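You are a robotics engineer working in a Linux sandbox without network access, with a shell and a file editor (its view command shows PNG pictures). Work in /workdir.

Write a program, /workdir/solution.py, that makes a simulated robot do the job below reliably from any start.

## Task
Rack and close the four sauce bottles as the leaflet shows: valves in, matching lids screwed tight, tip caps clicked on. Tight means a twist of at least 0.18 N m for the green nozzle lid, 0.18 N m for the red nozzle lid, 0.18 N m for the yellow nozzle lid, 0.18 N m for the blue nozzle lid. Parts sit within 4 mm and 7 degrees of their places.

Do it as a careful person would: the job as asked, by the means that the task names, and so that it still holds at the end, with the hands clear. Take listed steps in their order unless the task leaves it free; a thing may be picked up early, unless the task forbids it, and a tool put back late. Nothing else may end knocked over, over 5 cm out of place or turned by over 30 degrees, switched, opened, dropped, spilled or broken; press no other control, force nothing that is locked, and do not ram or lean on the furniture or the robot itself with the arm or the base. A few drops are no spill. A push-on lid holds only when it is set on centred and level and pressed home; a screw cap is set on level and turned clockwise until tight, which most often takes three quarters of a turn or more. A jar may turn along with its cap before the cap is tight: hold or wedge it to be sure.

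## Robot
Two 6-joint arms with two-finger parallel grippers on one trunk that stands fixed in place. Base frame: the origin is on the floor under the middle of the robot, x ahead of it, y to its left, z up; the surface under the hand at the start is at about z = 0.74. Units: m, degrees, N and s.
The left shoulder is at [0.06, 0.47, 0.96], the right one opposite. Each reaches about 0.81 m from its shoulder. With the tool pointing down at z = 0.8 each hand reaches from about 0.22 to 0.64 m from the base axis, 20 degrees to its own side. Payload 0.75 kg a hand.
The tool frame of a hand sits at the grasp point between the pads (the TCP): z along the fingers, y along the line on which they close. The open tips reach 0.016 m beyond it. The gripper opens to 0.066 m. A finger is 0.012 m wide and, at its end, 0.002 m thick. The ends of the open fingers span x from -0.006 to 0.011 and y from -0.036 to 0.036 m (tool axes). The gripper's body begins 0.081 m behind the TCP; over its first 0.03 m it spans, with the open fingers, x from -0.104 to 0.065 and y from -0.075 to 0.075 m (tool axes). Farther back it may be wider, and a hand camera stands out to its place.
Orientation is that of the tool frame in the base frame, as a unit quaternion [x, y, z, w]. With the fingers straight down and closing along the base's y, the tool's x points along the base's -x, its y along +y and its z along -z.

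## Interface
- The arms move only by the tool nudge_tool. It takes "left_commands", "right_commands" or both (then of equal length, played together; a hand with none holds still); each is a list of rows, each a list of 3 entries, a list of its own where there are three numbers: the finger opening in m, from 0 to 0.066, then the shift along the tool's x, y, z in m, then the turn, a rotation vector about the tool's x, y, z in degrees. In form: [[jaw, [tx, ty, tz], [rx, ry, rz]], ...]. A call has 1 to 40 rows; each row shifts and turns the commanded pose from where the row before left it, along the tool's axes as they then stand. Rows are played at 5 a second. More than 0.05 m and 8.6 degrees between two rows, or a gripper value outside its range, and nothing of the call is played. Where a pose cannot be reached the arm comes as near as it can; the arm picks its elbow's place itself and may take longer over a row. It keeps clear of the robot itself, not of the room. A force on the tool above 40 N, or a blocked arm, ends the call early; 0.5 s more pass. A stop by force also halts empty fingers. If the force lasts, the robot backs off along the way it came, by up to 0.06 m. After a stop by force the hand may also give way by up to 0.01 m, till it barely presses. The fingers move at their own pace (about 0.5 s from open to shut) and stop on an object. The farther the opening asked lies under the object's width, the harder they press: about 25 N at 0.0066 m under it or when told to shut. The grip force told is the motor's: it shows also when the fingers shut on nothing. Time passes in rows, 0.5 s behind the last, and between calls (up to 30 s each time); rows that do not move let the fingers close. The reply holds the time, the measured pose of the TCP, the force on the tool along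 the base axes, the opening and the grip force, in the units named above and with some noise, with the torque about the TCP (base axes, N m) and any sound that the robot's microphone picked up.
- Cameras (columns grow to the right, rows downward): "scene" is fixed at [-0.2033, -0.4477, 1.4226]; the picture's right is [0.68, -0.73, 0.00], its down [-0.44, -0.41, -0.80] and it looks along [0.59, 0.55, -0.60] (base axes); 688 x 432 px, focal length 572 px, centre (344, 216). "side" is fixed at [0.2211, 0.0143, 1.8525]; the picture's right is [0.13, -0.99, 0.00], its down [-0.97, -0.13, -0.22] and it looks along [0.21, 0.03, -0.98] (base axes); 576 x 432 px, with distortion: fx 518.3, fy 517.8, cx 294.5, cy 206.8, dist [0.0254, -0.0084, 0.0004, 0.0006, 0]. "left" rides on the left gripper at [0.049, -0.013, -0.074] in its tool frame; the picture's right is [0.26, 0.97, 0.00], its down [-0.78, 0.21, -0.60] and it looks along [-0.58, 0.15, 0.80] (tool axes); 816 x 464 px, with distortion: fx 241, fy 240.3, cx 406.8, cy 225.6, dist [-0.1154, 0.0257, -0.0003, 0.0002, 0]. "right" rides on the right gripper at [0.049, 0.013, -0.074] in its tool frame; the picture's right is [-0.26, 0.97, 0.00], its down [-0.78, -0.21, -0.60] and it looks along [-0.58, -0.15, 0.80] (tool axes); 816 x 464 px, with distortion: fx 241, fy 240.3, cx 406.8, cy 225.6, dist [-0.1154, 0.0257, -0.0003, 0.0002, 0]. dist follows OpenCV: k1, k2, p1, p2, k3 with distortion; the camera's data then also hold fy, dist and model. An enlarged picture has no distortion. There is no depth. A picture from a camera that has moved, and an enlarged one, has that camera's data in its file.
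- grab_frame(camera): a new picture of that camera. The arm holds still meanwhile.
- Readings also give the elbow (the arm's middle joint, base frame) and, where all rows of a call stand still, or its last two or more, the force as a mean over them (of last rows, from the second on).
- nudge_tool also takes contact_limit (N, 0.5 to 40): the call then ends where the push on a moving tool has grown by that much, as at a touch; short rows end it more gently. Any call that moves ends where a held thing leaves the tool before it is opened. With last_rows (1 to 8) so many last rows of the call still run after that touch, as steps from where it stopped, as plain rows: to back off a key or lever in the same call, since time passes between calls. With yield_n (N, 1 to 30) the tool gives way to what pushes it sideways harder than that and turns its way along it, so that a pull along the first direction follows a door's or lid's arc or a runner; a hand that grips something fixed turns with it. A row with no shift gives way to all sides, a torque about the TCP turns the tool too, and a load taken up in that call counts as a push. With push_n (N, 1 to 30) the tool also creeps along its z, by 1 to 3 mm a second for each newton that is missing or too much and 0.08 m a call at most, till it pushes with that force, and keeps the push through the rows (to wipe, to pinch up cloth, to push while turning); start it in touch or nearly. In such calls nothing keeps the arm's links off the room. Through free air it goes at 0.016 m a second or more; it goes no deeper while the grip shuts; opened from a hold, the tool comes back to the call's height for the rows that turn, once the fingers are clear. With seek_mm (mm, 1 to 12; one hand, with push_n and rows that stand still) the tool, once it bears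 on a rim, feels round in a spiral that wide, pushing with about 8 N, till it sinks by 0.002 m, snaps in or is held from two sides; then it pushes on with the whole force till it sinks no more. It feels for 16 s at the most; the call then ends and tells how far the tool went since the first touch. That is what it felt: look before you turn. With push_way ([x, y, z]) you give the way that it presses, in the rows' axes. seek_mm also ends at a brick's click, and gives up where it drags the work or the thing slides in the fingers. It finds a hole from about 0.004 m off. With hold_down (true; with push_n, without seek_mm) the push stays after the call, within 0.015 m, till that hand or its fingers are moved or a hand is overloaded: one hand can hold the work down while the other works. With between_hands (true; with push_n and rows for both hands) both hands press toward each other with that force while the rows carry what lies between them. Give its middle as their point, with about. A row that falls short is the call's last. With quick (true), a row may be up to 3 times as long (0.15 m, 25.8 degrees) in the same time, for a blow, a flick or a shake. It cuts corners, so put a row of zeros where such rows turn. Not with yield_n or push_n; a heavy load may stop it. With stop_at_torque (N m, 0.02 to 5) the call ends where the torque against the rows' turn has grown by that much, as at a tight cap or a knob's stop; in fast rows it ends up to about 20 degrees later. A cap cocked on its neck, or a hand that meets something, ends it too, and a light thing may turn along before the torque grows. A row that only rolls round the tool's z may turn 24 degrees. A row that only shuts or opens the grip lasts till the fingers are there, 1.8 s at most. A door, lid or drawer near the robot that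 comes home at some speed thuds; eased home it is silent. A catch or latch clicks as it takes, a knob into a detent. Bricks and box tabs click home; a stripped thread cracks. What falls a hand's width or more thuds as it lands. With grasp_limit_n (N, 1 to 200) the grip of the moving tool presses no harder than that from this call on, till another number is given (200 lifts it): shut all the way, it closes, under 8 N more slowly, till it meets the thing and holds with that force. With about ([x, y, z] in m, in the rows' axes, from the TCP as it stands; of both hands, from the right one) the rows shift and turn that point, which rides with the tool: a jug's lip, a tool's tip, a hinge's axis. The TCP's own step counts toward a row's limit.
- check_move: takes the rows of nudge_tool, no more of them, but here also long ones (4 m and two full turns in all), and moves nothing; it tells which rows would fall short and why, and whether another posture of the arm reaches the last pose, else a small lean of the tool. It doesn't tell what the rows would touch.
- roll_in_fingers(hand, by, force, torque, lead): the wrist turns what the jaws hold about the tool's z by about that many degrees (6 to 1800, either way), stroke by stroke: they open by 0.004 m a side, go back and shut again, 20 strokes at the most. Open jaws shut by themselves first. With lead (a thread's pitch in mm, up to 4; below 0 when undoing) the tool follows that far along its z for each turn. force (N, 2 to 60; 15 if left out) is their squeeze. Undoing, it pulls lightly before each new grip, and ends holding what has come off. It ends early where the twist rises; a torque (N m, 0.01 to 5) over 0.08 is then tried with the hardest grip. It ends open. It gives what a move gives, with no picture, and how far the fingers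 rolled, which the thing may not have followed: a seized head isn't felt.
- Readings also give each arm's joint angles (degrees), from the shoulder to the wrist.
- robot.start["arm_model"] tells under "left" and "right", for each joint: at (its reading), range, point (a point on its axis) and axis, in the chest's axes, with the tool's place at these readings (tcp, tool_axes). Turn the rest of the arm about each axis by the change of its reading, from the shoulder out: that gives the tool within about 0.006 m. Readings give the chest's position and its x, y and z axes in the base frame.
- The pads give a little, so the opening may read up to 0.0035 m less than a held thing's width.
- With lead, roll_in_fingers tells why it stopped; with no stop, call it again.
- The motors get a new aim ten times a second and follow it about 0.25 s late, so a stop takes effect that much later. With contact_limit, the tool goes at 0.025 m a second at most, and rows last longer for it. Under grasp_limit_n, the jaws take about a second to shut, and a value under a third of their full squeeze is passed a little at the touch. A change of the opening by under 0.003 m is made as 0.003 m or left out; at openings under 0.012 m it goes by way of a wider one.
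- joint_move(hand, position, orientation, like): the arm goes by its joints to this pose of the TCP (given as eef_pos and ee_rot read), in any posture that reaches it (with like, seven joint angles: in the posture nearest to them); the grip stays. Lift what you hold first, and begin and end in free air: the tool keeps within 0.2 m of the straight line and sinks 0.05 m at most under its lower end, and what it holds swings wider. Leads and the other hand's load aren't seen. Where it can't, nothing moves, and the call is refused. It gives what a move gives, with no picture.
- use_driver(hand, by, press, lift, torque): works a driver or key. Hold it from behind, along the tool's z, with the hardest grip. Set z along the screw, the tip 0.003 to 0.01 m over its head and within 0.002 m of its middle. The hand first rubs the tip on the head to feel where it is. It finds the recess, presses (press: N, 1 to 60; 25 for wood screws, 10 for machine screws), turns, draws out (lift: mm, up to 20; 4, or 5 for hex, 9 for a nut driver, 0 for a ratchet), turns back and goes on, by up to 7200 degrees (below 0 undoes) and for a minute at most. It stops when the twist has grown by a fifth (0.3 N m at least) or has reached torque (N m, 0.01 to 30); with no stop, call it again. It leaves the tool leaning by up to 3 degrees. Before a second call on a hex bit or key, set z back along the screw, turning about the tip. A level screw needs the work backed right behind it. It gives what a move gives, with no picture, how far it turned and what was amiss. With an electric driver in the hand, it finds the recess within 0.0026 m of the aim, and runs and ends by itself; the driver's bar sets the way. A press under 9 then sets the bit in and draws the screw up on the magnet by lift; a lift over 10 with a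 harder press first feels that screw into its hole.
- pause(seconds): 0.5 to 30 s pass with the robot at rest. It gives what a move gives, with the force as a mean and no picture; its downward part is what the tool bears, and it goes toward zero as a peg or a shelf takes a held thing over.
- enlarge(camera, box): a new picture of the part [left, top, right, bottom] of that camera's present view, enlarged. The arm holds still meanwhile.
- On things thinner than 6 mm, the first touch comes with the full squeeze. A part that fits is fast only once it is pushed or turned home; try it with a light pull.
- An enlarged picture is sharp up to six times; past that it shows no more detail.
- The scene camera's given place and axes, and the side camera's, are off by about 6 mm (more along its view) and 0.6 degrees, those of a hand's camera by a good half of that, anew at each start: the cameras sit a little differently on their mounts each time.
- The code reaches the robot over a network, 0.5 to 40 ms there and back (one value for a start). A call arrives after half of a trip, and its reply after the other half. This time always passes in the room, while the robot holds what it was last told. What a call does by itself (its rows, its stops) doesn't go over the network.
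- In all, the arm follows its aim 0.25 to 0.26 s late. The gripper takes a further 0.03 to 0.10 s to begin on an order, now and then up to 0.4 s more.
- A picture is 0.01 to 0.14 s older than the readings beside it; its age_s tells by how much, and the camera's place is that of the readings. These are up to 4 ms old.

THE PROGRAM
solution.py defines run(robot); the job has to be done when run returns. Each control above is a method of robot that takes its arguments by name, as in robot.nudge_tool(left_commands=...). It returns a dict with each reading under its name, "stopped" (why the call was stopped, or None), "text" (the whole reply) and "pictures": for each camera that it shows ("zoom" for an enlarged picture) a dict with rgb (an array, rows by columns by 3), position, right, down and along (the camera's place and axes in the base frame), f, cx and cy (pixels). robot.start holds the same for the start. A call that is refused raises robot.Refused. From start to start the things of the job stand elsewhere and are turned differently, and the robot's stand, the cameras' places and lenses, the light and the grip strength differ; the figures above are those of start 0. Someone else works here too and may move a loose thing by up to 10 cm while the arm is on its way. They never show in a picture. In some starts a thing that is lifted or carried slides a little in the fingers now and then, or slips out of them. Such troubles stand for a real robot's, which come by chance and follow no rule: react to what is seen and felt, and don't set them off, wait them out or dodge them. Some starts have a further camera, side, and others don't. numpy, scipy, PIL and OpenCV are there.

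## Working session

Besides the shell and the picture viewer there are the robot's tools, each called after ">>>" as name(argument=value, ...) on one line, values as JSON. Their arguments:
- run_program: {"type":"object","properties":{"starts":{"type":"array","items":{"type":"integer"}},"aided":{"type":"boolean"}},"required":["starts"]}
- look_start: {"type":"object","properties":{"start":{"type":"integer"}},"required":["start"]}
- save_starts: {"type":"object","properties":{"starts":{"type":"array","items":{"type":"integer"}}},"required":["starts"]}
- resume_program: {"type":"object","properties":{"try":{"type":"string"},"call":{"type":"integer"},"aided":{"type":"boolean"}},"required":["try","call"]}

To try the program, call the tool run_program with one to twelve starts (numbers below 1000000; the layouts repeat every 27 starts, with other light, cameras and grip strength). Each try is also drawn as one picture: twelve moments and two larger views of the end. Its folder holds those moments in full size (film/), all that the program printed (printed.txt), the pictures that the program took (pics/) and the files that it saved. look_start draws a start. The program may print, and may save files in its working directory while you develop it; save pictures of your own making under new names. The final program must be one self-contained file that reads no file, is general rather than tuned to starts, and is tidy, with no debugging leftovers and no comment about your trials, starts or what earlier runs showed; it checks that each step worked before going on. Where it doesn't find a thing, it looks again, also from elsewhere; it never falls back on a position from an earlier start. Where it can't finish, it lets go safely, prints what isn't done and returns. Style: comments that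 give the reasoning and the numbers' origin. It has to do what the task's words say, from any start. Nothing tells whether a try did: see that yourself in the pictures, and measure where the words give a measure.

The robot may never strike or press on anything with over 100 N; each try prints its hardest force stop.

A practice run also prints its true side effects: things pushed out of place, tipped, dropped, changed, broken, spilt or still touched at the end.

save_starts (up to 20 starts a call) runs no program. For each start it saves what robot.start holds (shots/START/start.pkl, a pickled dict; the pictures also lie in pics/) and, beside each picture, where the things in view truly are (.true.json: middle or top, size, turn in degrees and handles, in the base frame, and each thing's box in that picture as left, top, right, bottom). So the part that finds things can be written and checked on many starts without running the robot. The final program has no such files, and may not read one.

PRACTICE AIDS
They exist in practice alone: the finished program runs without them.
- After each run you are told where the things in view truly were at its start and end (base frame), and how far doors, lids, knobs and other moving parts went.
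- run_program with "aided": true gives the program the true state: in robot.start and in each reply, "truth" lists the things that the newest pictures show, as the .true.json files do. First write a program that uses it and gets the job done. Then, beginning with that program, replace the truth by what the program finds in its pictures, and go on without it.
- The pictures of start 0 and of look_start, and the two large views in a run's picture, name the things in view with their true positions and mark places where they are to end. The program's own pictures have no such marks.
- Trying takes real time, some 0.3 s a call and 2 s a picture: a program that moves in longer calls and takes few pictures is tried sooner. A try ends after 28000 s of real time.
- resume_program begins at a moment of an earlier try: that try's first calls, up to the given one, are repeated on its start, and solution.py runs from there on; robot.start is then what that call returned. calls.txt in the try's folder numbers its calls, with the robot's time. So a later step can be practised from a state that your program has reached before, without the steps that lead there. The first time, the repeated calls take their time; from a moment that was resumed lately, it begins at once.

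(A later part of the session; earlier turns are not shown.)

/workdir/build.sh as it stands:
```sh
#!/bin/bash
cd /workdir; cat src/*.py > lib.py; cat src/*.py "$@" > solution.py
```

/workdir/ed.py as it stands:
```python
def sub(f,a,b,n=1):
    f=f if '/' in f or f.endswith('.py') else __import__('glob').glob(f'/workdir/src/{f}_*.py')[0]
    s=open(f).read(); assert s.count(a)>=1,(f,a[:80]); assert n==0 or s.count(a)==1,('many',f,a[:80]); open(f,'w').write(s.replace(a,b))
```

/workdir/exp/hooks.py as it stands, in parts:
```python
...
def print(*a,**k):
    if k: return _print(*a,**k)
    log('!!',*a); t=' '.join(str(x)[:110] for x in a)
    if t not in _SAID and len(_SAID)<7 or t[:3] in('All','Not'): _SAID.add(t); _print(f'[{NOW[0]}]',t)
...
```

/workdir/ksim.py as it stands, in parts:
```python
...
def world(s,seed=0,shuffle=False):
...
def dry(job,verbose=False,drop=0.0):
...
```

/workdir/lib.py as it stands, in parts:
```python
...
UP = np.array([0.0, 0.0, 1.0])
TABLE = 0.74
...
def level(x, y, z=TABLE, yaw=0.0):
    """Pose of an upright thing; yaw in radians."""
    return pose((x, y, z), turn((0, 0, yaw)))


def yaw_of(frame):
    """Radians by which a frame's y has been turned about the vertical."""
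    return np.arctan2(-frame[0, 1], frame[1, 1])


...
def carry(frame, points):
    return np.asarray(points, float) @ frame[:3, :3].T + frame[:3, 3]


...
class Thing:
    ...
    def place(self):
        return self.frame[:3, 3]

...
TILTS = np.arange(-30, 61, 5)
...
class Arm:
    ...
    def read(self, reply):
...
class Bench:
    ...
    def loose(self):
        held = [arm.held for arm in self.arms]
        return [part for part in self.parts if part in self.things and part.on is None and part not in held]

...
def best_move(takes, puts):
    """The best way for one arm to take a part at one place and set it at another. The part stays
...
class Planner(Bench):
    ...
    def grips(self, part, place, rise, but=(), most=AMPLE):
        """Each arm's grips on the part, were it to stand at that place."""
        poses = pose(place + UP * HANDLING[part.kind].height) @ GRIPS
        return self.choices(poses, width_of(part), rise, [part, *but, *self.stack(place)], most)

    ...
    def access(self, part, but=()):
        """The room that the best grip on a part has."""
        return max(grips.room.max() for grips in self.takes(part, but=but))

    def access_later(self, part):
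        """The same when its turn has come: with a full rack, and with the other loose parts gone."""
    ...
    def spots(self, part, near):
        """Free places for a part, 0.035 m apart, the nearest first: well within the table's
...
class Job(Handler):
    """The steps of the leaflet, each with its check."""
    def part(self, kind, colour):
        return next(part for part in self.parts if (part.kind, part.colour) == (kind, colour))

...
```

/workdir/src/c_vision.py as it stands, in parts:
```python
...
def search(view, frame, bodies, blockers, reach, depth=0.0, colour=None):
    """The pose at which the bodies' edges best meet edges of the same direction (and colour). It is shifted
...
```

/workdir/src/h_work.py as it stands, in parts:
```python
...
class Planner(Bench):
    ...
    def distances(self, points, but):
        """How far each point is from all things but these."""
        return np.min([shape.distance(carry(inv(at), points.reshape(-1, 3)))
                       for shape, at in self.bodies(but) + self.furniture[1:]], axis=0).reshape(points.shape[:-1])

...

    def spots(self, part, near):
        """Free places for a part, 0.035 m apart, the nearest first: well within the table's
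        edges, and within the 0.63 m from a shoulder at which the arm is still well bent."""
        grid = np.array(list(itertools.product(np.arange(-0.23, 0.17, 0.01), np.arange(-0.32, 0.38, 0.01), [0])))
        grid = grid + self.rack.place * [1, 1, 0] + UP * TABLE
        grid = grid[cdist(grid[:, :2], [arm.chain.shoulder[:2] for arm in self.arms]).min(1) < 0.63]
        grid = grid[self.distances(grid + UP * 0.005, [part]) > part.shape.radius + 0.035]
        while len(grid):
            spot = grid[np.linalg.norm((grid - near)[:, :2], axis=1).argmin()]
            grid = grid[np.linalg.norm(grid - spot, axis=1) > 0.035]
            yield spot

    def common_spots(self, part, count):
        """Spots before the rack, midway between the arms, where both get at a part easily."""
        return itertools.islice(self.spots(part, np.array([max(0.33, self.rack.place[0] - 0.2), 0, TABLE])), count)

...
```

```bash
cd /workdir && export OMP_NUM_THREADS=1 && cat > t67.py <<'E'
from ksim import *
job=world(10,0,False)
for t in job.things: print(t.name,t.place.round(3),round(np.degrees(yaw_of(t.frame))),end='; ')
print()
_as=Job.aside
def aside(self,part,rw,others):
    takes,frame=self.takes(part),part.frame
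    print('ASIDE',part.name,[o.name for o in others],'rw',rw([part]+others),'access',self.access(part))
    for spot in itertools.islice(self.spots(part,part.place),70):
        part.frame=level(*spot); a,b=self.access_later(part),rw(others); part.frame=frame
        print(spot[:2].round(2),round(a*1000,1),round(b*1000,1),round(best_move(takes,self.takes(part,spot)).room*1000,1),end=' | ')
    print()
    try: return _as(self,part,rw,others)
    except NoWay as e: print(e); raise SystemExit
Job.aside=aside
dry(job,True)
E
python3 t67.py 2>&1 | cut -c1-2500
```

```text
rack [ 0.555 -0.116  0.74 ] 0; plate [ 0.424 -0.116  0.74 ] 1; green bottle [0.522 0.159 0.74 ] 0; red bottle [0.415 0.121 0.74 ] 0; yellow bottle [0.596 0.11  0.74 ] 0; blue bottle [0.34  0.253 0.74 ] 0; valve [0.595 0.223 0.74 ] 0; valve [0.426 0.264 0.74 ] 0; valve [ 0.344 -0.106  0.74 ] 0; valve [ 0.578 -0.344  0.74 ] 0; green lid [ 0.362 -0.345  0.74 ] 0; red lid [ 0.698 -0.392  0.74 ] 0; yellow lid [ 0.486 -0.384  0.74 ] 0; blue lid [ 0.674 -0.302  0.74 ] 0; green cap [ 0.351 -0.476  0.74 ] 0; red cap [0.341 0.071 0.74 ] 0; yellow cap [ 0.413 -0.456  0.74 ] 0; leaflet [ 0.646 -0.034  0.74 ] 1; blue cap [ 0.328 -0.022  0.74 ] 0; 
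ASIDE red bottle ['green bottle', 'yellow bottle'] rw 0.009884417280715613 access 0.015
[0.41 0.12] 15.0 -33.8 15.0 | [0.38 0.14] 15.0 -24.8 15.0 | [0.41 0.16] 15.0 -20.8 15.0 | [0.34 0.14] 15.0 -5.9 15.0 | [ 0.32 -0.2 ] 15.0 9.9 14.3 | [ 0.32 -0.24] 15.0 9.9 14.3 | [ 0.59 -0.43] 15.0 9.9 14.3 | 
('red bottle', 'r', 50, 50, 0, 14.3) [415. 121. 740.] [ 326. -201.  877.]
ASIDE green bottle ['yellow bottle'] rw 0.009884417280715613 access 0.015
[0.51 0.15] 15.0 -12.3 15.0 | [0.51 0.19] 15.0 8.3 15.0 | [0.48 0.17] 15.0 1.5 15.0 | [0.49 0.12] 15.0 -25.3 15.0 | [0.46 0.14] 15.0 -13.9 15.0 | [0.5  0.23] 15.0 9.9 15.0 | [0.44 0.17] 15.0 -11.2 15.0 | [0.42 0.14] 15.0 -36.7 15.0 | [0.4  0.17] 15.0 -12.6 15.0 | [0.39 0.12] 15.0 -32.4 15.0 | [0.37 0.15] 15.0 -12.4 15.0 | [0.33 0.15] 15.0 4.3 15.0 | [ 0.59 -0.43] 15.0 9.9 -13.4 | 
('green bottle', 'l', 15, 15, 0, 15.0) [522. 159. 740.] [516. 194. 878.]
ASIDE yellow bottle [] rw 0.008339932570635752 access 0.015
[0.45 0.12] 15.0 -29.3 15.0 | [0.42 0.14] 15.0 -36.7 15.0 | [0.39 0.12] 15.0 -32.4 15.0 | [0.4  0.17] 15.0 -12.6 15.0 | [0.37 0.15] 15.0 -12.4 15.0 | [0.33 0.14] 15.0 -1.5 15.0 | [ 0.59 -0.43] 15.0 8.3 -13.4 | 
the yellow bottle is in the way, and there is no place for it
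```

```bash
cd /workdir && export OMP_NUM_THREADS=1 && python3 - <<'E'
from ed import sub
import re
s=open('src/h_work.py').read()
a=s.index('    def spots(self'); b=s.index('    def common_spots')
s=s[:a]+'''    def spots(self, part, near):
        """Free places for a part, well within the table's edges and 0.035 m apart, the nearest first. Those close
        to other things come later, and last those over 0.63 m from the shoulders, where the arms get straight."""
        grid = np.array(list(itertools.product(np.arange(-0.23, 0.17, 0.01), np.arange(-0.32, 0.38, 0.01), [0])))
        grid = grid + self.rack.place * [1, 1, 0] + UP * TABLE
        gap = self.distances(grid + UP * 0.005, [part]) - part.shape.radius
        reach = cdist(grid[:, :2], [arm.chain.shoulder[:2] for arm in self.arms]).min(1)
        cost = np.linalg.norm((grid - near)[:, :2], axis=1) + 0.3 * (gap < 0.035) + 0.6 * (reach > 0.63)
        grid = grid[gap > 0.02][cost[gap > 0.02].argsort()]
        while len(grid):
            yield grid[0]
            grid = grid[np.linalg.norm(grid - grid[0], axis=1) > 0.035]

'''+s[b:]
open('src/h_work.py','w').write(s)
E
./build.sh exp/devwrap.py exp/hooks.py; python3 ksim.py 10 | cut -c1-300; (SEED=1 python3 ksim.py $(seq 0 13) > v/k1.txt 2>&1 &  SEED=1 python3 ksim.py $(seq 14 26) > v/k2.txt 2>&1; wait); cat v/k1.txt v/k2.txt | cut -c1-420
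```

```text
('red bottle', 'r', 50, 50, 0, 14.3) [415. 121. 740.] [ 326. -201.  877.]
('green bottle', 'l', 15, 15, 0, 15.0) [522. 159. 740.] [516. 194. 878.]
('yellow bottle', 'l', 30, 30, 0, 14.4) [596. 110. 740.] [683. 245. 878.]
('red bottle', 'r', 25, 25, 0, 15.0) [ 325. -196.  740.] [554. -80. 887.]
('yellow bottle', 'l', 30, 30, 0, 14.4) [685. 244. 740.] [393.   5. 878.]
('yellow bottle', 'r', 15, 15, 0, 15.0) [395.   4. 740.] [ 557. -151.  887.]
('green bottle', 'l', 40, 40, 0, 8.5) [515. 194. 740.] [551.  -5. 886.]
('blue bottle', 'l', 5, 5, 0, 13.8) [340. 253. 740.] [397.   2. 877.]
('blue bottle', 'r', 15, 15, 0, 15.0) [395.   4. 740.] [ 557. -223.  887.]
('valve', 'r', 25, 25, 0, 15.0) [ 344. -106.  740.] [554. -80. 903.]
('valve', 'r', 20, 20, 0, 15.0) [ 578. -344.  740.] [ 556. -151.  903.]
('valve', 'l', 50, 50, 0, 13.9) [595. 223. 740.] [553.  -2. 902.]
('valve', 'l', -5, -5, 0, 15.0) [426. 264. 740.] [382.  10. 770.]
('valve', 'r', 10, 10, 0, 15.0) [385.  14. 740.] [ 558. -223.  903.]
('red lid', 'r', 25, 25, 0, 15.0) [ 698. -392.  740.] [554. -80. 912.]
('yellow lid', 'r', 20, 20, 0, 15.0) [ 486. -384.  740.] [ 556. -151.  912.]
('green lid', 'r', 35, 35, 0, 13.3) [ 362. -345.  740.] [552.  -9. 912.]
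('blue lid', 'r', 20, 20, 0, 14.2) [ 674. -302.  740.] [ 556. -224.  912.]
('red cap', 'r', 25, 25, 0, 15.0) [341.  71. 740.] [555. -80. 935.]
('yellow cap', 'r', 30, 30, 0, 14.4) [ 413. -456.  740.] [ 554. -151.  935.]
('green cap', 'r', 35, 35, 0, 9.4) [ 351. -476.  740.] [552.  -9. 935.]
('blue cap', 'r', 5, 5, 0, 14.9) [328. -22. 740.] [ 559. -222.  934.]
10 [ 0.55 -0.12] OK cpu 25 calls 532 s 1083 moves 22 low [] tilt [25, 30, 15, 40, 5, 15] r40/120/40 r20/120/40 l45/75/40 r10/120/40  
0 [0.56 0.04] OK cpu 16 calls 518 s 1110 moves 19 low [] tilt [30, 40, 20, 5, 30] l40/115/40 r45/75/40 l25/120/40 r40/110/40  
1 [0.44 0.04] OK cpu 16 calls 485 s 941 moves 17 low [] tilt [5, 20, 5, -20, 15] l10/120/40 l25/120/40 l5/120/40 r10/120/40  
2 [0.51 0.04] OK cpu 22 calls 506 s 1051 moves 20 low [] tilt [0, 20, 30, 10, 5, 20] l20/120/40 r40/100/40 l10/120/40 r25/120/40  
3 [ 0.46 -0.05] OK cpu 23 calls 504 s 974 moves 20 low [] tilt [0, 0, 25, 35, 15, 10] r25/120/40 r10/120/40 l15/120/40 r5/120/40  
4 [0.57 0.04] OK cpu 22 calls 560 s 1171 moves 21 low [] tilt [20, 30, 40, 20, 5, 30] l40/110/40 r45/55/40 l25/120/40 r40/95/40  
5 [0.46 0.09] OK cpu 22 calls 505 s 971 moves 19 low [] tilt [-5, 0, 10, 10, 25] l5/120/40 l15/120/40 l5/120/40 r25/120/40  
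6 [0.46 0.03] OK cpu 16 calls 472 s 931 moves 16 low [] tilt [20, 25, 15, 40] l15/120/40 r30/120/40 l5/120/40 r15/120/40  
7 [0.5  0.03] OK cpu 19 calls 488 s 988 moves 18 low [] tilt [5, 20, 30, 10, 40] l20/120/40 r40/115/40 l10/120/40 r20/120/40  
8 [ 0.46 -0.01] OK cpu 20 calls 496 s 964 moves 19 low [] tilt [0, 20, 30, 5, 0, 15] l25/120/40 r15/120/40 l10/120/40 r5/120/40  
9 [ 0.46 -0.02] OK cpu 19 calls 480 s 939 moves 17 low [] tilt [20, 30, 20, 5, 15] l25/120/40 r15/120/40 l10/120/40 r5/120/40  
10 [ 0.55 -0.12] OK cpu 23 calls 532 s 1064 moves 22 low [] tilt [25, 5, 15, 35, 5, 15] r40/120/40 r20/120/40 l45/80/40 r10/120/40  
11 [0.55 0.05] OK cpu 16 calls 530 s 1114 moves 20 low [] tilt [25, 35, 20, 5, 30] l40/120/40 r45/60/40 l20/120/40 r40/100/40  
12 [0.56 0.09] FAIL 15 cpu 29 calls 526 s 1107 moves 20 low [] tilt [0, 20, 30, 20, 5, 35] l30/120/40 l35/90/40 l15/120/40 r45/85/40  ['no hand has room for the blue cap']
13 [0.46 0.02] OK cpu 19 calls 472 s 942 moves 16 low [] tilt [20, 25, 30, 40] l15/120/40 r25/120/40 l5/120/40 r10/120/40  
14 [ 0.57 -0.02] OK cpu 20 calls 544 s 1178 moves 22 low [] tilt [35, 15, 30, 25, 20, 20] l45/85/40 r40/95/40 l40/115/40 r30/120/40  
15 [ 0.51 -0.11] OK cpu 20 calls 500 s 991 moves 20 low [] tilt [15, 15, 15, 30, 5, 10] r25/120/40 r10/120/40 r35/100/40 r5/120/40  
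16 [ 0.61 -0.01] OK cpu 21 calls 562 s 1276 moves 21 low [] tilt [45, 20, 40, 35, 10, 30] l50/65/40 r45/75/40 l45/95/40 r40/105/40  
17 [ 0.56 -0.03] OK cpu 22 calls 545 s 1188 moves 23 low [] tilt [40, 15, 30, 25, 10, 20] l45/80/40 r40/100/40 l40/115/40 r25/120/40  
18 [0.5  0.03] OK cpu 19 calls 497 s 1016 moves 18 low [] tilt [20, 30, 10, 15, 15] l25/120/40 r40/110/40 l10/120/40 r20/120/40  
19 [ 0.52 -0.06] OK cpu 19 calls 496 s 1034 moves 19 low [] tilt [35, 25, 15, 25, 0, 15] r40/120/40 r20/120/40 l35/120/40 r10/120/40  
20 [ 0.61 -0.01] OK cpu 21 calls 649 s 1398 moves 24 low [('green cap', 3.3), ('yellow lid', 0.7)] tilt [40, 10, 40, 35, 20, 30] l45/60/40 l45/100/40 r40/95/40 r45/30/30  
21 [0.45 0.1 ] OK cpu 20 calls 490 s 950 moves 18 low [] tilt [-5, 5, 20, 5, 25] l5/120/40 l15/120/40 l5/120/40 r25/120/40  
22 [0.47 0.08] OK cpu 21 calls 500 s 971 moves 19 low [] tilt [5, 20, 15, 30] l5/120/40 l20/120/40 l5/120/40 r25/120/40  
23 [0.52 0.02] OK cpu 18 calls 498 s 1020 moves 18 low [] tilt [20, 35, 20, 5, 15] l30/120/40 r40/110/40 l15/120/40 r20/120/40  
24 [0.52 0.04] OK cpu 17 calls 495 s 1042 moves 18 low [] tilt [20, 30, 10, 35, 20] l25/120/40 r40/90/40 l10/120/40 r25/120/40  
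25 [ 0.57 -0.01] OK cpu 18 calls 529 s 1142 moves 20 low [] tilt [20, 35, 5, 30, 25, 20] l45/85/40 r40/90/40 l40/115/40 r30/120/40  
26 [0.52 0.03] OK cpu 20 calls 512 s 1067 moves 20 low [] tilt [5, 20, 35, 35, 5, 20] l30/120/40 r40/110/40 l15/120/40 r25/120/40  
```

```bash
cd /workdir && export OMP_NUM_THREADS=1 && cat > t67.py <<'E'
from ksim import *
job=world(12,1,False)
for t in job.things: print(t.name,t.place.round(3),round(np.degrees(yaw_of(t.frame))),end='; ')
print()
p=job.part('cap','blue'); print(job.access(p),job.access_later(p),job.access(p,job.loose()))
dry(job,True)
carrier,seat=job.carrier('cap','blue'); place=carry(carrier.frame,seat)
takes=job.takes(p); puts=job.grips(p,place,0.021)
for a,b in zip(takes,puts): print(a.arm.hand,'\n',TILTS,'\n',(a.room*1000).round().astype(int),'\n',(b.room*1000).round().astype(int))
E
python3 t67.py 2>&1 | cut -c1-1500
```

```text
rack [0.563 0.095 0.74 ] 0; plate [0.447 0.043 0.74 ] -1; green bottle [0.644 0.518 0.74 ] 0; red bottle [0.56  0.355 0.74 ] 0; yellow bottle [0.342 0.213 0.74 ] 0; blue bottle [0.447 0.46  0.74 ] 0; valve [0.484 0.351 0.74 ] 0; valve [0.405 0.32  0.74 ] 0; valve [ 0.365 -0.203  0.74 ] 0; valve [ 0.331 -0.297  0.74 ] 0; green lid [ 0.561 -0.249  0.74 ] 0; red lid [ 0.468 -0.242  0.74 ] 0; yellow lid [ 0.718 -0.208  0.74 ] 0; blue lid [ 0.606 -0.166  0.74 ] 0; green cap [ 0.365 -0.05   0.74 ] 0; red cap [0.322 0.397 0.74 ] 0; yellow cap [0.366 0.093 0.74 ] 0; leaflet [0.729 0.115 0.74 ] 10; blue cap [ 0.632 -0.027  0.74 ] 0; 
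-0.001170097455697225 -0.010124802747926516 -0.001170097455697225
('yellow bottle', 'l', 0, 0, 0, 15.0) [342. 213. 740.] [336. 262. 877.]
('red bottle', 'l', 20, 20, 0, 15.0) [560. 355. 740.] [564. 130. 887.]
('yellow bottle', 'l', 30, 30, 0, 12.2) [333. 264. 740.] [562.  60. 887.]
('green bottle', 'l', 20, 20, 0, 15.0) [644. 518. 740.] [564. 202. 887.]
('blue bottle', 'l', 5, 5, 0, 15.0) [447. 460. 740.] [345.  22. 877.]
('blue bottle', 'r', 35, 35, 0, 10.4) [343.  25. 740.] [560. -15. 887.]
('valve', 'l', 20, 20, 0, 15.0) [484. 351. 740.] [564. 130. 903.]
('valve', 'l', 30, 30, 0, 14.9) [405. 320. 740.] [562.  60. 903.]
('valve', 'r', 25, 25, 0, 15.0) [ 365. -203.  740.] [362.  15. 771.]
('valve', 'l', 10, 10, 0, 14.5) [363.  15. 740.] [566. 202. 903.]
('valve', 'r', 35, 35, 0, 13.6) [ 331. -297.  740.] [560. -15. 903.]
('red lid', 'r', 20, 20, 0, 15.0) [ 468. -242.  740.] [363.  25. 778.]
('red lid', 'l', 20, 20, 0, 15.0) [363.  25. 740.] [564. 130. 912.]
('yellow lid', 'r', 50, 50, 0, 6.1) [ 718. -208.  740.] [559.  55. 911.]
('green lid', 'r', 5, 5, 0, 15.0) [ 561. -249.  740.] [365.  28. 777.]
('green lid', 'l', 10, 10, 0, 14.9) [364.  25. 740.] [566. 202. 912.]
('blue lid', 'r', 55, 55, 0, 15.0) [ 606. -166.  740.] [555. -13. 910.]
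('red cap', 'l', 30, 30, 0, 11.8) [322. 397. 740.] [562. 131. 935.]
('yellow cap', 'l', 35, 35, 0, 15.0) [366.  93. 740.] [560.  60. 935.]
('green cap', 'l', 15, 15, 0, 15.0) [365. -50. 740.] [565. 202. 935.]
no hand has room for the blue cap
no hand has room for the blue cap
no hand has room for the blue cap
no hand has room for the blue cap
no hand has room for the blue cap
no hand has room for the blue cap
left 
 [-30 -25 -20 -15 -10  -5   0   5  10  15  20  25  30  35  40  45  50  55  60] 
 [-101 -100  -99  -99  -98  -98  -98  -90  -79  -68  -57  -47  -37  -27  -25  -27  -29  -16  -12] 
 [-73 -74 -74 -75 -75 -76 -77 -69 -58 -47 -36 -25 -14 -11   6  12  12  13  12]
right 
 [-30 -25 -20 -15 -10  -5   0   5  10  15  20  25  30  35  40  45  50  55  60] 
 [-76 -75 -75 -74 -74 -74 -75 -66 -55 -44 -34 -23 -22 -23 -13 -15 -15 -11 -10] 
 [-61 -61 -62 -62 -62 -63 -63 -55 -44 -33 -22 -11 -11  10  13  14  15  15  15]
```

>>> run_program(starts=[47,32,49,37,33,35])

```text
start 47: the program ran to its end; ended at 1823 s after 1080 calls; force stops 0; side effects: none; picture: runs/036_start47/film.png
truly, at the start (base frame, m): black bottle plate middle [0.472, -0.071, 0.745], turned -88.0 degrees; mint sauce bottle middle [0.689, 0.276, 0.807], turned -84.0 degrees; drip valve middle [0.407, 0.285, 0.751], turned 126.0 degrees; red wine jus bottle middle [0.482, 0.207, 0.807], turned 1.0 degrees; drip valve middle [0.6, 0.322, 0.751], turned -25.0 degrees; mustard bottle middle [0.589, 0.234, 0.807], turned 37.0 degrees; drip valve middle [0.384, -0.344, 0.751], turned -22.0 degrees; aioli bottle middle [0.432, 0.368, 0.807], turned 36.0 degrees; drip valve middle [0.46, -0.339, 0.751], turned -11.0 degrees; green nozzle lid middle [0.629, -0.25, 0.767], turned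 153.0 degrees; green tip cap middle [0.681, -0.142, 0.75], turned -71.0 degrees; red nozzle lid middle [0.64, -0.354, 0.767], turned 155.0 degrees; red tip cap middle [0.478, 0.137, 0.75], turned 45.0 degrees; yellow nozzle lid middle [0.777, -0.294, 0.767], turned 123.0 degrees; yellow tip cap middle [0.425, 0.169, 0.75], turned -136.0 degrees; blue nozzle lid middle [0.532, -0.316, 0.767], turned -72.0 degrees
truly, at the end (base frame, m): black bottle plate middle [0.613, -0.015, 0.797], turned -90.0 degrees; mint sauce bottle middle [0.613, 0.093, 0.817], turned 109.0 degrees; drip valve middle [0.614, 0.093, 0.886], turned -97.0 degrees; red wine jus bottle middle [0.613, 0.021, 0.817], turned -178.0 degrees; drip valve middle [0.612, 0.021, 0.886], turned 161.0 degrees; mustard bottle middle [0.614, -0.052, 0.817], turned 8.0 degrees; drip valve middle [0.611, -0.123, 0.886], turned -47.0 degrees; aioli bottle middle [0.611, -0.123, 0.817], turned -26.0 degrees; drip valve middle [0.614, -0.052, 0.886], turned -112.0 degrees; green nozzle lid middle [0.613, 0.093, 0.897], turned -63.0 degrees; green tip cap middle [0.613, 0.093, 0.924], turned -46.0 degrees; red nozzle lid middle [0.613, 0.021, 0.897], turned 169.0 degrees; red tip cap middle [0.613, 0.021, 0.924], turned 96.0 degrees; yellow nozzle lid middle [0.614, -0.052, 0.897], turned -142.0 degrees; yellow tip cap middle [0.614, -0.052, 0.924], turned 125.0 degrees; blue nozzle lid middle [0.611, -0.123, 0.897], turned -71.0 degrees
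[53] the fingers shut to 0.0 m on the green cap
[59] no longer where it was: green cap
[1080] All four bottles are racked and closed.

start 32: the program ran to its end; ended at 1230 s after 767 calls; force stops 0; side effects: none; picture: runs/036_start32/film.png
truly, at the start (base frame, m): black bottle plate middle [0.338, 0.085, 0.745], turned -90.0 degrees; mint sauce bottle middle [0.561, 0.412, 0.807], turned -106.0 degrees; drip valve middle [0.256, 0.438, 0.751], turned -107.0 degrees; red wine jus bottle middle [0.403, 0.318, 0.807], turned -171.0 degrees; drip valve middle [0.333, 0.412, 0.751], turned 69.0 degrees; mustard bottle middle [0.502, 0.312, 0.807], turned -95.0 degrees; drip valve middle [0.636, -0.225, 0.751], turned 54.0 degrees; aioli bottle middle [0.237, 0.256, 0.807], turned 114.0 degrees; drip valve middle [0.224, -0.208, 0.751], turned 173.0 degrees; green nozzle lid middle [0.386, -0.224, 0.767], turned -179.0 degrees; green tip cap middle [0.237, -0.159, 0.75], turned -16.0 degrees; red nozzle lid middle [0.427, -0.143, 0.767], turned 11.0 degrees; red tip cap middle [0.296, -0.162, 0.75], turned -171.0 degrees; yellow nozzle lid middle [0.303, -0.225, 0.767], turned -163.0 degrees; yellow tip cap middle [0.251, 0.069, 0.75], turned -87.0 degrees; blue nozzle lid middle [0.548, -0.124, 0.767], turned -90.0 degrees
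truly, at the end (base frame, m): black bottle plate middle [0.463, 0.084, 0.797], turned -90.0 degrees; mint sauce bottle middle [0.463, 0.192, 0.817], turned 113.0 degrees; drip valve middle [0.463, 0.192, 0.886], turned 42.0 degrees; red wine jus bottle middle [0.464, 0.12, 0.817], turned 73.0 degrees; mustard bottle middle [0.464, 0.049, 0.817], turned 165.0 degrees; drip valve middle [0.464, 0.05, 0.886], turned -1.0 degrees; aioli bottle middle [0.462, -0.025, 0.817], turned 116.0 degrees; green nozzle lid middle [0.463, 0.192, 0.897], turned -65.0 degrees; green tip cap middle [0.463, 0.192, 0.924], turned 4.0 degrees; red nozzle lid middle [0.464, 0.12, 0.897], turned 140.0 degrees; red tip cap middle [0.464, 0.12, 0.924], turned -172.0 degrees; yellow nozzle lid middle [0.464, 0.049, 0.897], turned 169.0 degrees; yellow tip cap middle [0.464, 0.049, 0.924], turned -177.0 degrees; blue nozzle lid middle [0.462, -0.025, 0.897], turned -17.0 degrees; blue tip cap middle [0.462, -0.025, 0.924], turned -118.0 degrees; black mill head middle [0.368, 0.543, 0.757], turned -90.0 degrees
[368] no longer where it was: yellow lid
[767] All four bottles are racked and closed.

start 49: the program ran to its end; ended at 1320 s after 833 calls; force stops 0; side effects: none; picture: runs/036_start49/film.png
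truly, at the start (base frame, m): black bottle plate middle [0.342, 0.087, 0.745], turned -88.0 degrees; mint sauce bottle middle [0.657, 0.408, 0.807], turned 66.0 degrees; drip valve middle [0.207, 0.296, 0.751], turned 113.0 degrees; red wine jus bottle middle [0.422, 0.329, 0.807], turned 65.0 degrees; drip valve middle [0.272, 0.473, 0.751], turned 12.0 degrees; mustard bottle middle [0.362, 0.439, 0.807], turned -79.0 degrees; drip valve middle [0.267, -0.278, 0.751], turned -121.0 degrees; aioli bottle middle [0.255, 0.383, 0.807], turned 139.0 degrees; drip valve middle [0.247, -0.184, 0.751], turned -179.0 degrees; green nozzle lid middle [0.45, -0.165, 0.767], turned -59.0 degrees; green tip cap middle [0.2, -0.219, 0.75], turned -53.0 degrees; red nozzle lid middle [0.473, -0.246, 0.767], turned -2.0 degrees; red tip cap middle [0.215, 0.132, 0.75], turned 101.0 degrees; yellow nozzle lid middle [0.341, -0.194, 0.767], turned -167.0 degrees; yellow tip cap middle [0.27, -0.082, 0.75], turned -156.0 degrees; blue nozzle lid middle [0.653, -0.2, 0.767], turned 45.0 degrees
truly, at the end (base frame, m): black bottle plate middle [0.463, 0.084, 0.797], turned -90.0 degrees; mint sauce bottle middle [0.463, 0.191, 0.817], turned -121.0 degrees; drip valve middle [0.463, 0.192, 0.886], turned -98.0 degrees; red wine jus bottle middle [0.463, 0.121, 0.817], turned -78.0 degrees; drip valve middle [0.464, -0.024, 0.886], turned -129.0 degrees; mustard bottle middle [0.462, 0.05, 0.817], turned 45.0 degrees; drip valve middle [0.462, 0.05, 0.886], turned 179.0 degrees; aioli bottle middle [0.464, -0.025, 0.817], turned -48.0 degrees; drip valve middle [0.462, 0.121, 0.886], turned -175.0 degrees; green nozzle lid middle [0.463, 0.191, 0.897], turned 26.0 degrees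; green tip cap middle [0.463, 0.191, 0.924], turned 87.0 degrees; red nozzle lid middle [0.463, 0.121, 0.897], turned -42.0 degrees; red tip cap middle [0.463, 0.121, 0.924], turned -179.0 degrees; yellow nozzle lid middle [0.462, 0.05, 0.897], turned 170.0 degrees; yellow tip cap middle [0.462, 0.05, 0.924], turned -106.0 degrees; blue nozzle lid middle [0.464, -0.025, 0.897], turned 136.0 degrees
[201] no longer where it was: valve
[833] All four bottles are racked and closed.

start 37: the program ran to its end; ended at 1433 s after 856 calls; force stops 0; side effects: none; picture: runs/036_start37/film.png
truly, at the start (base frame, m): black bottle plate middle [0.424, -0.116, 0.745], turned -89.0 degrees; mint sauce bottle middle [0.522, 0.159, 0.807], turned -85.0 degrees; drip valve middle [0.595, 0.223, 0.751], turned 96.0 degrees; red wine jus bottle middle [0.415, 0.121, 0.807], turned -129.0 degrees; drip valve middle [0.426, 0.264, 0.751], turned 15.0 degrees; mustard bottle middle [0.596, 0.11, 0.807], turned -93.0 degrees; drip valve middle [0.344, -0.106, 0.751], turned 158.0 degrees; aioli bottle middle [0.34, 0.253, 0.807], turned -80.0 degrees; drip valve middle [0.578, -0.344, 0.751], turned -94.0 degrees; green nozzle lid middle [0.362, -0.345, 0.767], turned -30.0 degrees; green tip cap middle [0.351, -0.476, 0.75], turned -114.0 degrees; red nozzle lid middle [0.698, -0.392, 0.767], turned -56.0 degrees; red tip cap middle [0.341, 0.071, 0.75], turned -32.0 degrees; yellow nozzle lid middle [0.486, -0.384, 0.767], turned 103.0 degrees; yellow tip cap middle [0.413, -0.456, 0.75], turned 21.0 degrees; blue nozzle lid middle [0.674, -0.302, 0.767], turned -81.0 degrees
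truly, at the end (base frame, m): black bottle plate middle [0.563, -0.116, 0.797], turned -90.0 degrees; mint sauce bottle middle [0.561, -0.007, 0.817], turned 140.0 degrees; red wine jus bottle middle [0.562, -0.079, 0.817], turned 158.0 degrees; drip valve middle [0.564, -0.224, 0.886], turned -96.0 degrees; mustard bottle middle [0.562, -0.152, 0.817], turned 145.0 degrees; drip valve middle [0.563, -0.08, 0.886], turned 147.0 degrees; aioli bottle middle [0.563, -0.224, 0.817], turned 111.0 degrees; drip valve middle [0.562, -0.152, 0.886], turned 106.0 degrees; green nozzle lid middle [0.561, -0.007, 0.897], turned 147.0 degrees; green tip cap middle [0.561, -0.007, 0.924], turned 6.0 degrees; red nozzle lid middle [0.562, -0.079, 0.897], turned 33.0 degrees; red tip cap middle [0.562, -0.079, 0.924], turned -102.0 degrees; yellow nozzle lid middle [0.562, -0.152, 0.897], turned 94.0 degrees; yellow tip cap middle [0.562, -0.152, 0.924], turned 171.0 degrees; blue nozzle lid middle [0.563, -0.224, 0.897], turned 3.0 degrees; blue tip cap middle [0.563, -0.224, 0.924], turned -91.0 degrees
[856] All four bottles are racked and closed.

start 33: the program ran to its end; ended at 1174 s after 717 calls; force stops 0; side effects: none; picture: runs/036_start33/film.png
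truly, at the start (base frame, m): black bottle plate middle [0.323, 0.029, 0.745], turned -87.0 degrees; mint sauce bottle middle [0.577, 0.355, 0.807], turned 177.0 degrees; drip valve middle [0.313, 0.382, 0.751], turned -154.0 degrees; red wine jus bottle middle [0.242, 0.266, 0.807], turned 13.0 degrees; drip valve middle [0.231, 0.1, 0.751], turned -56.0 degrees; mustard bottle middle [0.457, 0.299, 0.807], turned 65.0 degrees; drip valve middle [0.409, -0.267, 0.751], turned -113.0 degrees; aioli bottle middle [0.224, 0.36, 0.807], turned 175.0 degrees; drip valve middle [0.243, -0.303, 0.751], turned -52.0 degrees; green nozzle lid middle [0.428, -0.195, 0.767], turned 1.0 degrees; green tip cap middle [0.555, -0.106, 0.75], turned -52.0 degrees; red nozzle lid middle [0.674, -0.23, 0.767], turned -155.0 degrees; red tip cap middle [0.302, -0.216, 0.75], turned 75.0 degrees; yellow nozzle lid middle [0.337, -0.277, 0.767], turned -99.0 degrees; yellow tip cap middle [0.246, -0.018, 0.75], turned -2.0 degrees; blue nozzle lid middle [0.507, -0.235, 0.767], turned -102.0 degrees
truly, at the end (base frame, m): black bottle plate middle [0.462, 0.034, 0.797], turned -90.0 degrees; mint sauce bottle middle [0.461, 0.143, 0.817], turned 24.0 degrees; red wine jus bottle middle [0.463, 0.072, 0.817], turned 168.0 degrees; drip valve middle [0.463, 0.072, 0.886], turned 147.0 degrees; mustard bottle middle [0.463, -0.001, 0.817], turned -139.0 degrees; drip valve middle [0.463, -0.002, 0.886], turned 71.0 degrees; aioli bottle middle [0.462, -0.074, 0.817], turned -82.0 degrees; drip valve middle [0.462, -0.074, 0.886], turned 57.0 degrees; green nozzle lid middle [0.461, 0.143, 0.897], turned 110.0 degrees; green tip cap middle [0.461, 0.143, 0.924], turned -89.0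 degrees; red nozzle lid middle [0.463, 0.072, 0.897], turned -77.0 degrees; red tip cap middle [0.463, 0.072, 0.924], turned 163.0 degrees; yellow nozzle lid middle [0.463, -0.001, 0.897], turned -150.0 degrees; yellow tip cap middle [0.463, -0.001, 0.924], turned 88.0 degrees; blue nozzle lid middle [0.462, -0.074, 0.897], turned -106.0 degrees; blue tip cap middle [0.462, -0.074, 0.924], turned 10.0 degrees
[717] All four bottles are racked and closed.

start 35: the program ran to its end; ended at 1181 s after 741 calls; force stops 0; side effects: none; picture: runs/036_start35/film.png
truly, at the start (base frame, m): black bottle plate middle [0.338, -0.015, 0.745], turned -90.0 degrees; mint sauce bottle middle [0.477, 0.283, 0.807], turned 3.0 degrees; drip valve middle [0.361, 0.322, 0.751], turned -99.0 degrees; red wine jus bottle middle [0.355, 0.231, 0.807], turned -72.0 degrees; drip valve middle [0.236, 0.102, 0.751], turned 68.0 degrees; mustard bottle middle [0.567, 0.285, 0.807], turned -95.0 degrees; drip valve middle [0.716, -0.267, 0.751], turned 160.0 degrees; aioli bottle middle [0.257, 0.299, 0.807], turned 100.0 degrees; drip valve middle [0.582, -0.281, 0.751], turned 176.0 degrees; green nozzle lid middle [0.252, -0.158, 0.767], turned -63.0 degrees; green tip cap middle [0.21, -0.068, 0.75], turned 98.0 degrees; red nozzle lid middle [0.502, -0.262, 0.767], turned 85.0 degrees; red tip cap middle [0.275, 0.214, 0.75], turned -34.0 degrees; yellow nozzle lid middle [0.395, -0.269, 0.767], turned 73.0 degrees; yellow tip cap middle [0.55, 0.076, 0.75], turned 94.0 degrees; blue nozzle lid middle [0.553, -0.132, 0.767], turned 176.0 degrees
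truly, at the end (base frame, m): black bottle plate middle [0.463, -0.015, 0.797], turned -90.0 degrees; mint sauce bottle middle [0.465, 0.093, 0.817], turned -119.0 degrees; drip valve middle [0.465, 0.093, 0.886], turned -101.0 degrees; red wine jus bottle middle [0.463, 0.021, 0.817], turned -135.0 degrees; drip valve middle [0.463, 0.021, 0.886], turned -127.0 degrees; mustard bottle middle [0.463, -0.05, 0.817], turned 102.0 degrees; drip valve middle [0.461, -0.125, 0.886], turned 94.0 degrees; aioli bottle middle [0.461, -0.125, 0.817], turned -62.0 degrees; drip valve middle [0.463, -0.05, 0.886], turned 151.0 degrees; green nozzle lid middle [0.465, 0.093, 0.897], turned 107.0 degrees; green tip cap middle [0.465, 0.093, 0.924], turned 176.0 degrees; red nozzle lid middle [0.463, 0.021, 0.897], turned 95.0 degrees; red tip cap middle [0.463, 0.021, 0.924], turned 87.0 degrees; yellow nozzle lid middle [0.463, -0.05, 0.897], turned 132.0 degrees; yellow tip cap middle [0.463, -0.05, 0.924], turned 114.0 degrees; blue nozzle lid middle [0.461, -0.125, 0.897], turned -164.0 degrees
[741] All four bottles are racked and closed.
```

```bash
cd /workdir && sed -n 17,42p runs/036_start47/dev.txt | cut -c1-170; cat > tw.py <<'E'
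import re,sys,glob
for f in sorted(sum((glob.glob(f'runs/{a}*/dev.txt') for a in sys.argv[1:]),[])):
    out=None
    for l in open(f):
        if 'STROKES' in l:
            if out: print(out)
            w=l.split(); out=f'{f[5:-8]} {w[2][:3]} {w[4][0]}{w[5]}'; idle=0; light=[]
        m=re.search(r'idle (\S+)',l)
        if m: idle=float(m.group(1)); out+=f' L{light} idle {idle:.2f} H'
        m=re.search(r'stroke (\S+) (\S+) z (\S+) w (\S+)',l)
        if m:
            if float(m.group(1))<15: light.append(round(float(m.group(2)),2))
            else: out+=f' {float(m.group(2))-idle:.2f}'
    if out: print(out)
E
python3 tw.py 036
```

```text
[46] ===== plate red cpu 21 real 115
[46] RELOCATE green cap
[46] FETCH green cap [679.4, -140.7, 740.0] angle 0 right tilt 40 40 h 40 -40 room 3.8 to [560.6, -244.1, 752.0]
[48]   look r green cap  0.96 55 [2.5, 0.1, -4.0, -0.1, 0.1, -0.0]
[48]   stands green cap [681.2, -139.1, 736.0]
[50]   look r green cap  0.26 40 [2.0, -0.9, 0.2, 0.4, 0.5, 0.0]
[51]   look r green cap  0.0 0 [1.8, 8.4, 0.5, 0.0, 0.0, 0.0]
[51]   stands green cap [681.2, -139.1, 736.0]
[52]   settle 1 [0.7, 0.2, 0.9]
[53] !! the fingers shut to 0.0 m on the green cap
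[53] RECOVER
[57] ===== plate red cpu 23 real 132
[57] RELOCATE green cap
[57] FETCH green cap [681.2, -139.1, 736.0] angle 0 right tilt 40 40 h 40 -40 room 0.6 to [560.6, -244.1, 752.0]
[59]   gone? green cap True None
[59] !! no longer where it was: green cap
[59] RECOVER
[63] ===== plate red cpu 25 real 149
[63] SEEK plate [('green cap', 0)]
[79] EXAMINE green cap [678.1, -209.1, 740.0] [90, 180]
[82]    match 0 0 [678.9, -208.1, 737.9] 0.74 213
[82]    match 90 174 [678.6, -208.1, 738.4] 0.76 219
[82]    match 90 174 [678.6, -208.1, 738.4] 0.76 219
[82]    match 90 174 [678.6, -208.1, 738.4] 0.76 219
[82]    match 90 -1 [679.3, -208.2, 739.3] 0.5 158
[82]    match 180 0 [677.9, -207.3, 737.5] 0.5 154
036_start32 red l5 L[0.07, 0.05, 0.03, 0.08, 0.17] idle 0.01 H 0.23 0.27
036_start32 yel l20 L[0.13, 0.15, 0.12, 0.15, 0.29] idle 0.00 H 0.30 0.31
036_start32 gre l5 L[0.06, 0.04, 0.03, 0.02, 0.24] idle -0.01 H 0.30 0.31
036_start32 blu r25 L[0.1, 0.08, 0.15, 0.12, 0.28] idle -0.00 H 0.21 0.26
036_start33 red l15 L[0.09, 0.14, 0.08, 0.07, 0.29] idle -0.00 H 0.29 0.28
036_start33 yel l30 L[0.2, 0.23, 0.19, 0.16, 0.38] idle 0.04 H 0.22 0.26
036_start33 gre l5 L[-0.04, 0.08, 0.09, 0.05, 0.35] idle 0.02 H 0.25 0.22
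036_start33 blu r15 L[0.06, 0.09, 0.08, 0.08, 0.35] idle 0.03 H 0.31 0.37
036_start35 red l25 L[0.13, 0.04, 0.13, 0.1, 0.25] idle 0.01 H 0.25 0.30
036_start35 yel r15 L[0.11, 0.08, 0.1, 0.1, 0.2] idle 0.01 H 0.26 0.20
036_start35 gre l10 L[0.06, 0.08, 0.06, 0.11, 0.25] idle 0.02 H 0.27 0.31
036_start35 blu r5 L[0.06, 0.07, 0.05, 0.06, 0.17] idle -0.02 H 0.32 0.42
036_start37 red r35 L[0.17, 0.17, 0.22, 0.22, 0.29] idle 0.02 H 0.24 0.33
036_start37 yel r20 L[0.14, 0.1, 0.14, 0.1, 0.24] idle 0.02 H 0.30 0.27
036_start37 gre l45 L[0.21, 0.23, 0.22, 0.24, 0.24, 0.23, 0.24, 0.4] idle 0.09 H 0.25 0.31
036_start37 blu r10 L[0.06, 0.02, 0.09, 0.06, 0.27] idle 0.01 H 0.28 0.26
036_start47 red l45 L[0.15, 0.1, 0.12, 0.13, 0.12, 0.19, 0.16, 0.16, 0.1, 0.11, 0.25] idle 0.06 H 0.21 0.33
036_start47 gre l40 L[0.19, 0.14, 0.04, 0.14, 0.21, 0.14, 0.23] idle 0.03 H 0.19 0.34
036_start47 blu r40 L[0.15, 0.14, 0.17, 0.16, 0.16, 0.31] idle 0.01 H 0.26 0.28
036_start47 yel r45 L[0.12, 0.16, 0.16, 0.11, 0.2, 0.08, 0.09, 0.14, 0.13, 0.16, 0.13, 0.04, 0.14, 0.16, 0.18, 0.16, 0.17, 0.19, 0.3] idle 0.10 H 0.27 0.28
036_start49 red l5 L[0.05, 0.04, 0.07, 0.04, 0.22] idle -0.01 H 0.33 0.38
036_start49 yel l20 L[0.09, 0.08, 0.09, 0.08, 0.29] idle -0.01 H 0.24 0.27
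036_start49 gre l5 L[0.05, 0.05, 0.04, 0.06, 0.22] idle -0.03 H 0.35 0.32
036_start49 blu r20 L[0.11, 0.1, 0.07, 0.11, 0.25] idle 0.01 H 0.21 0.32
```

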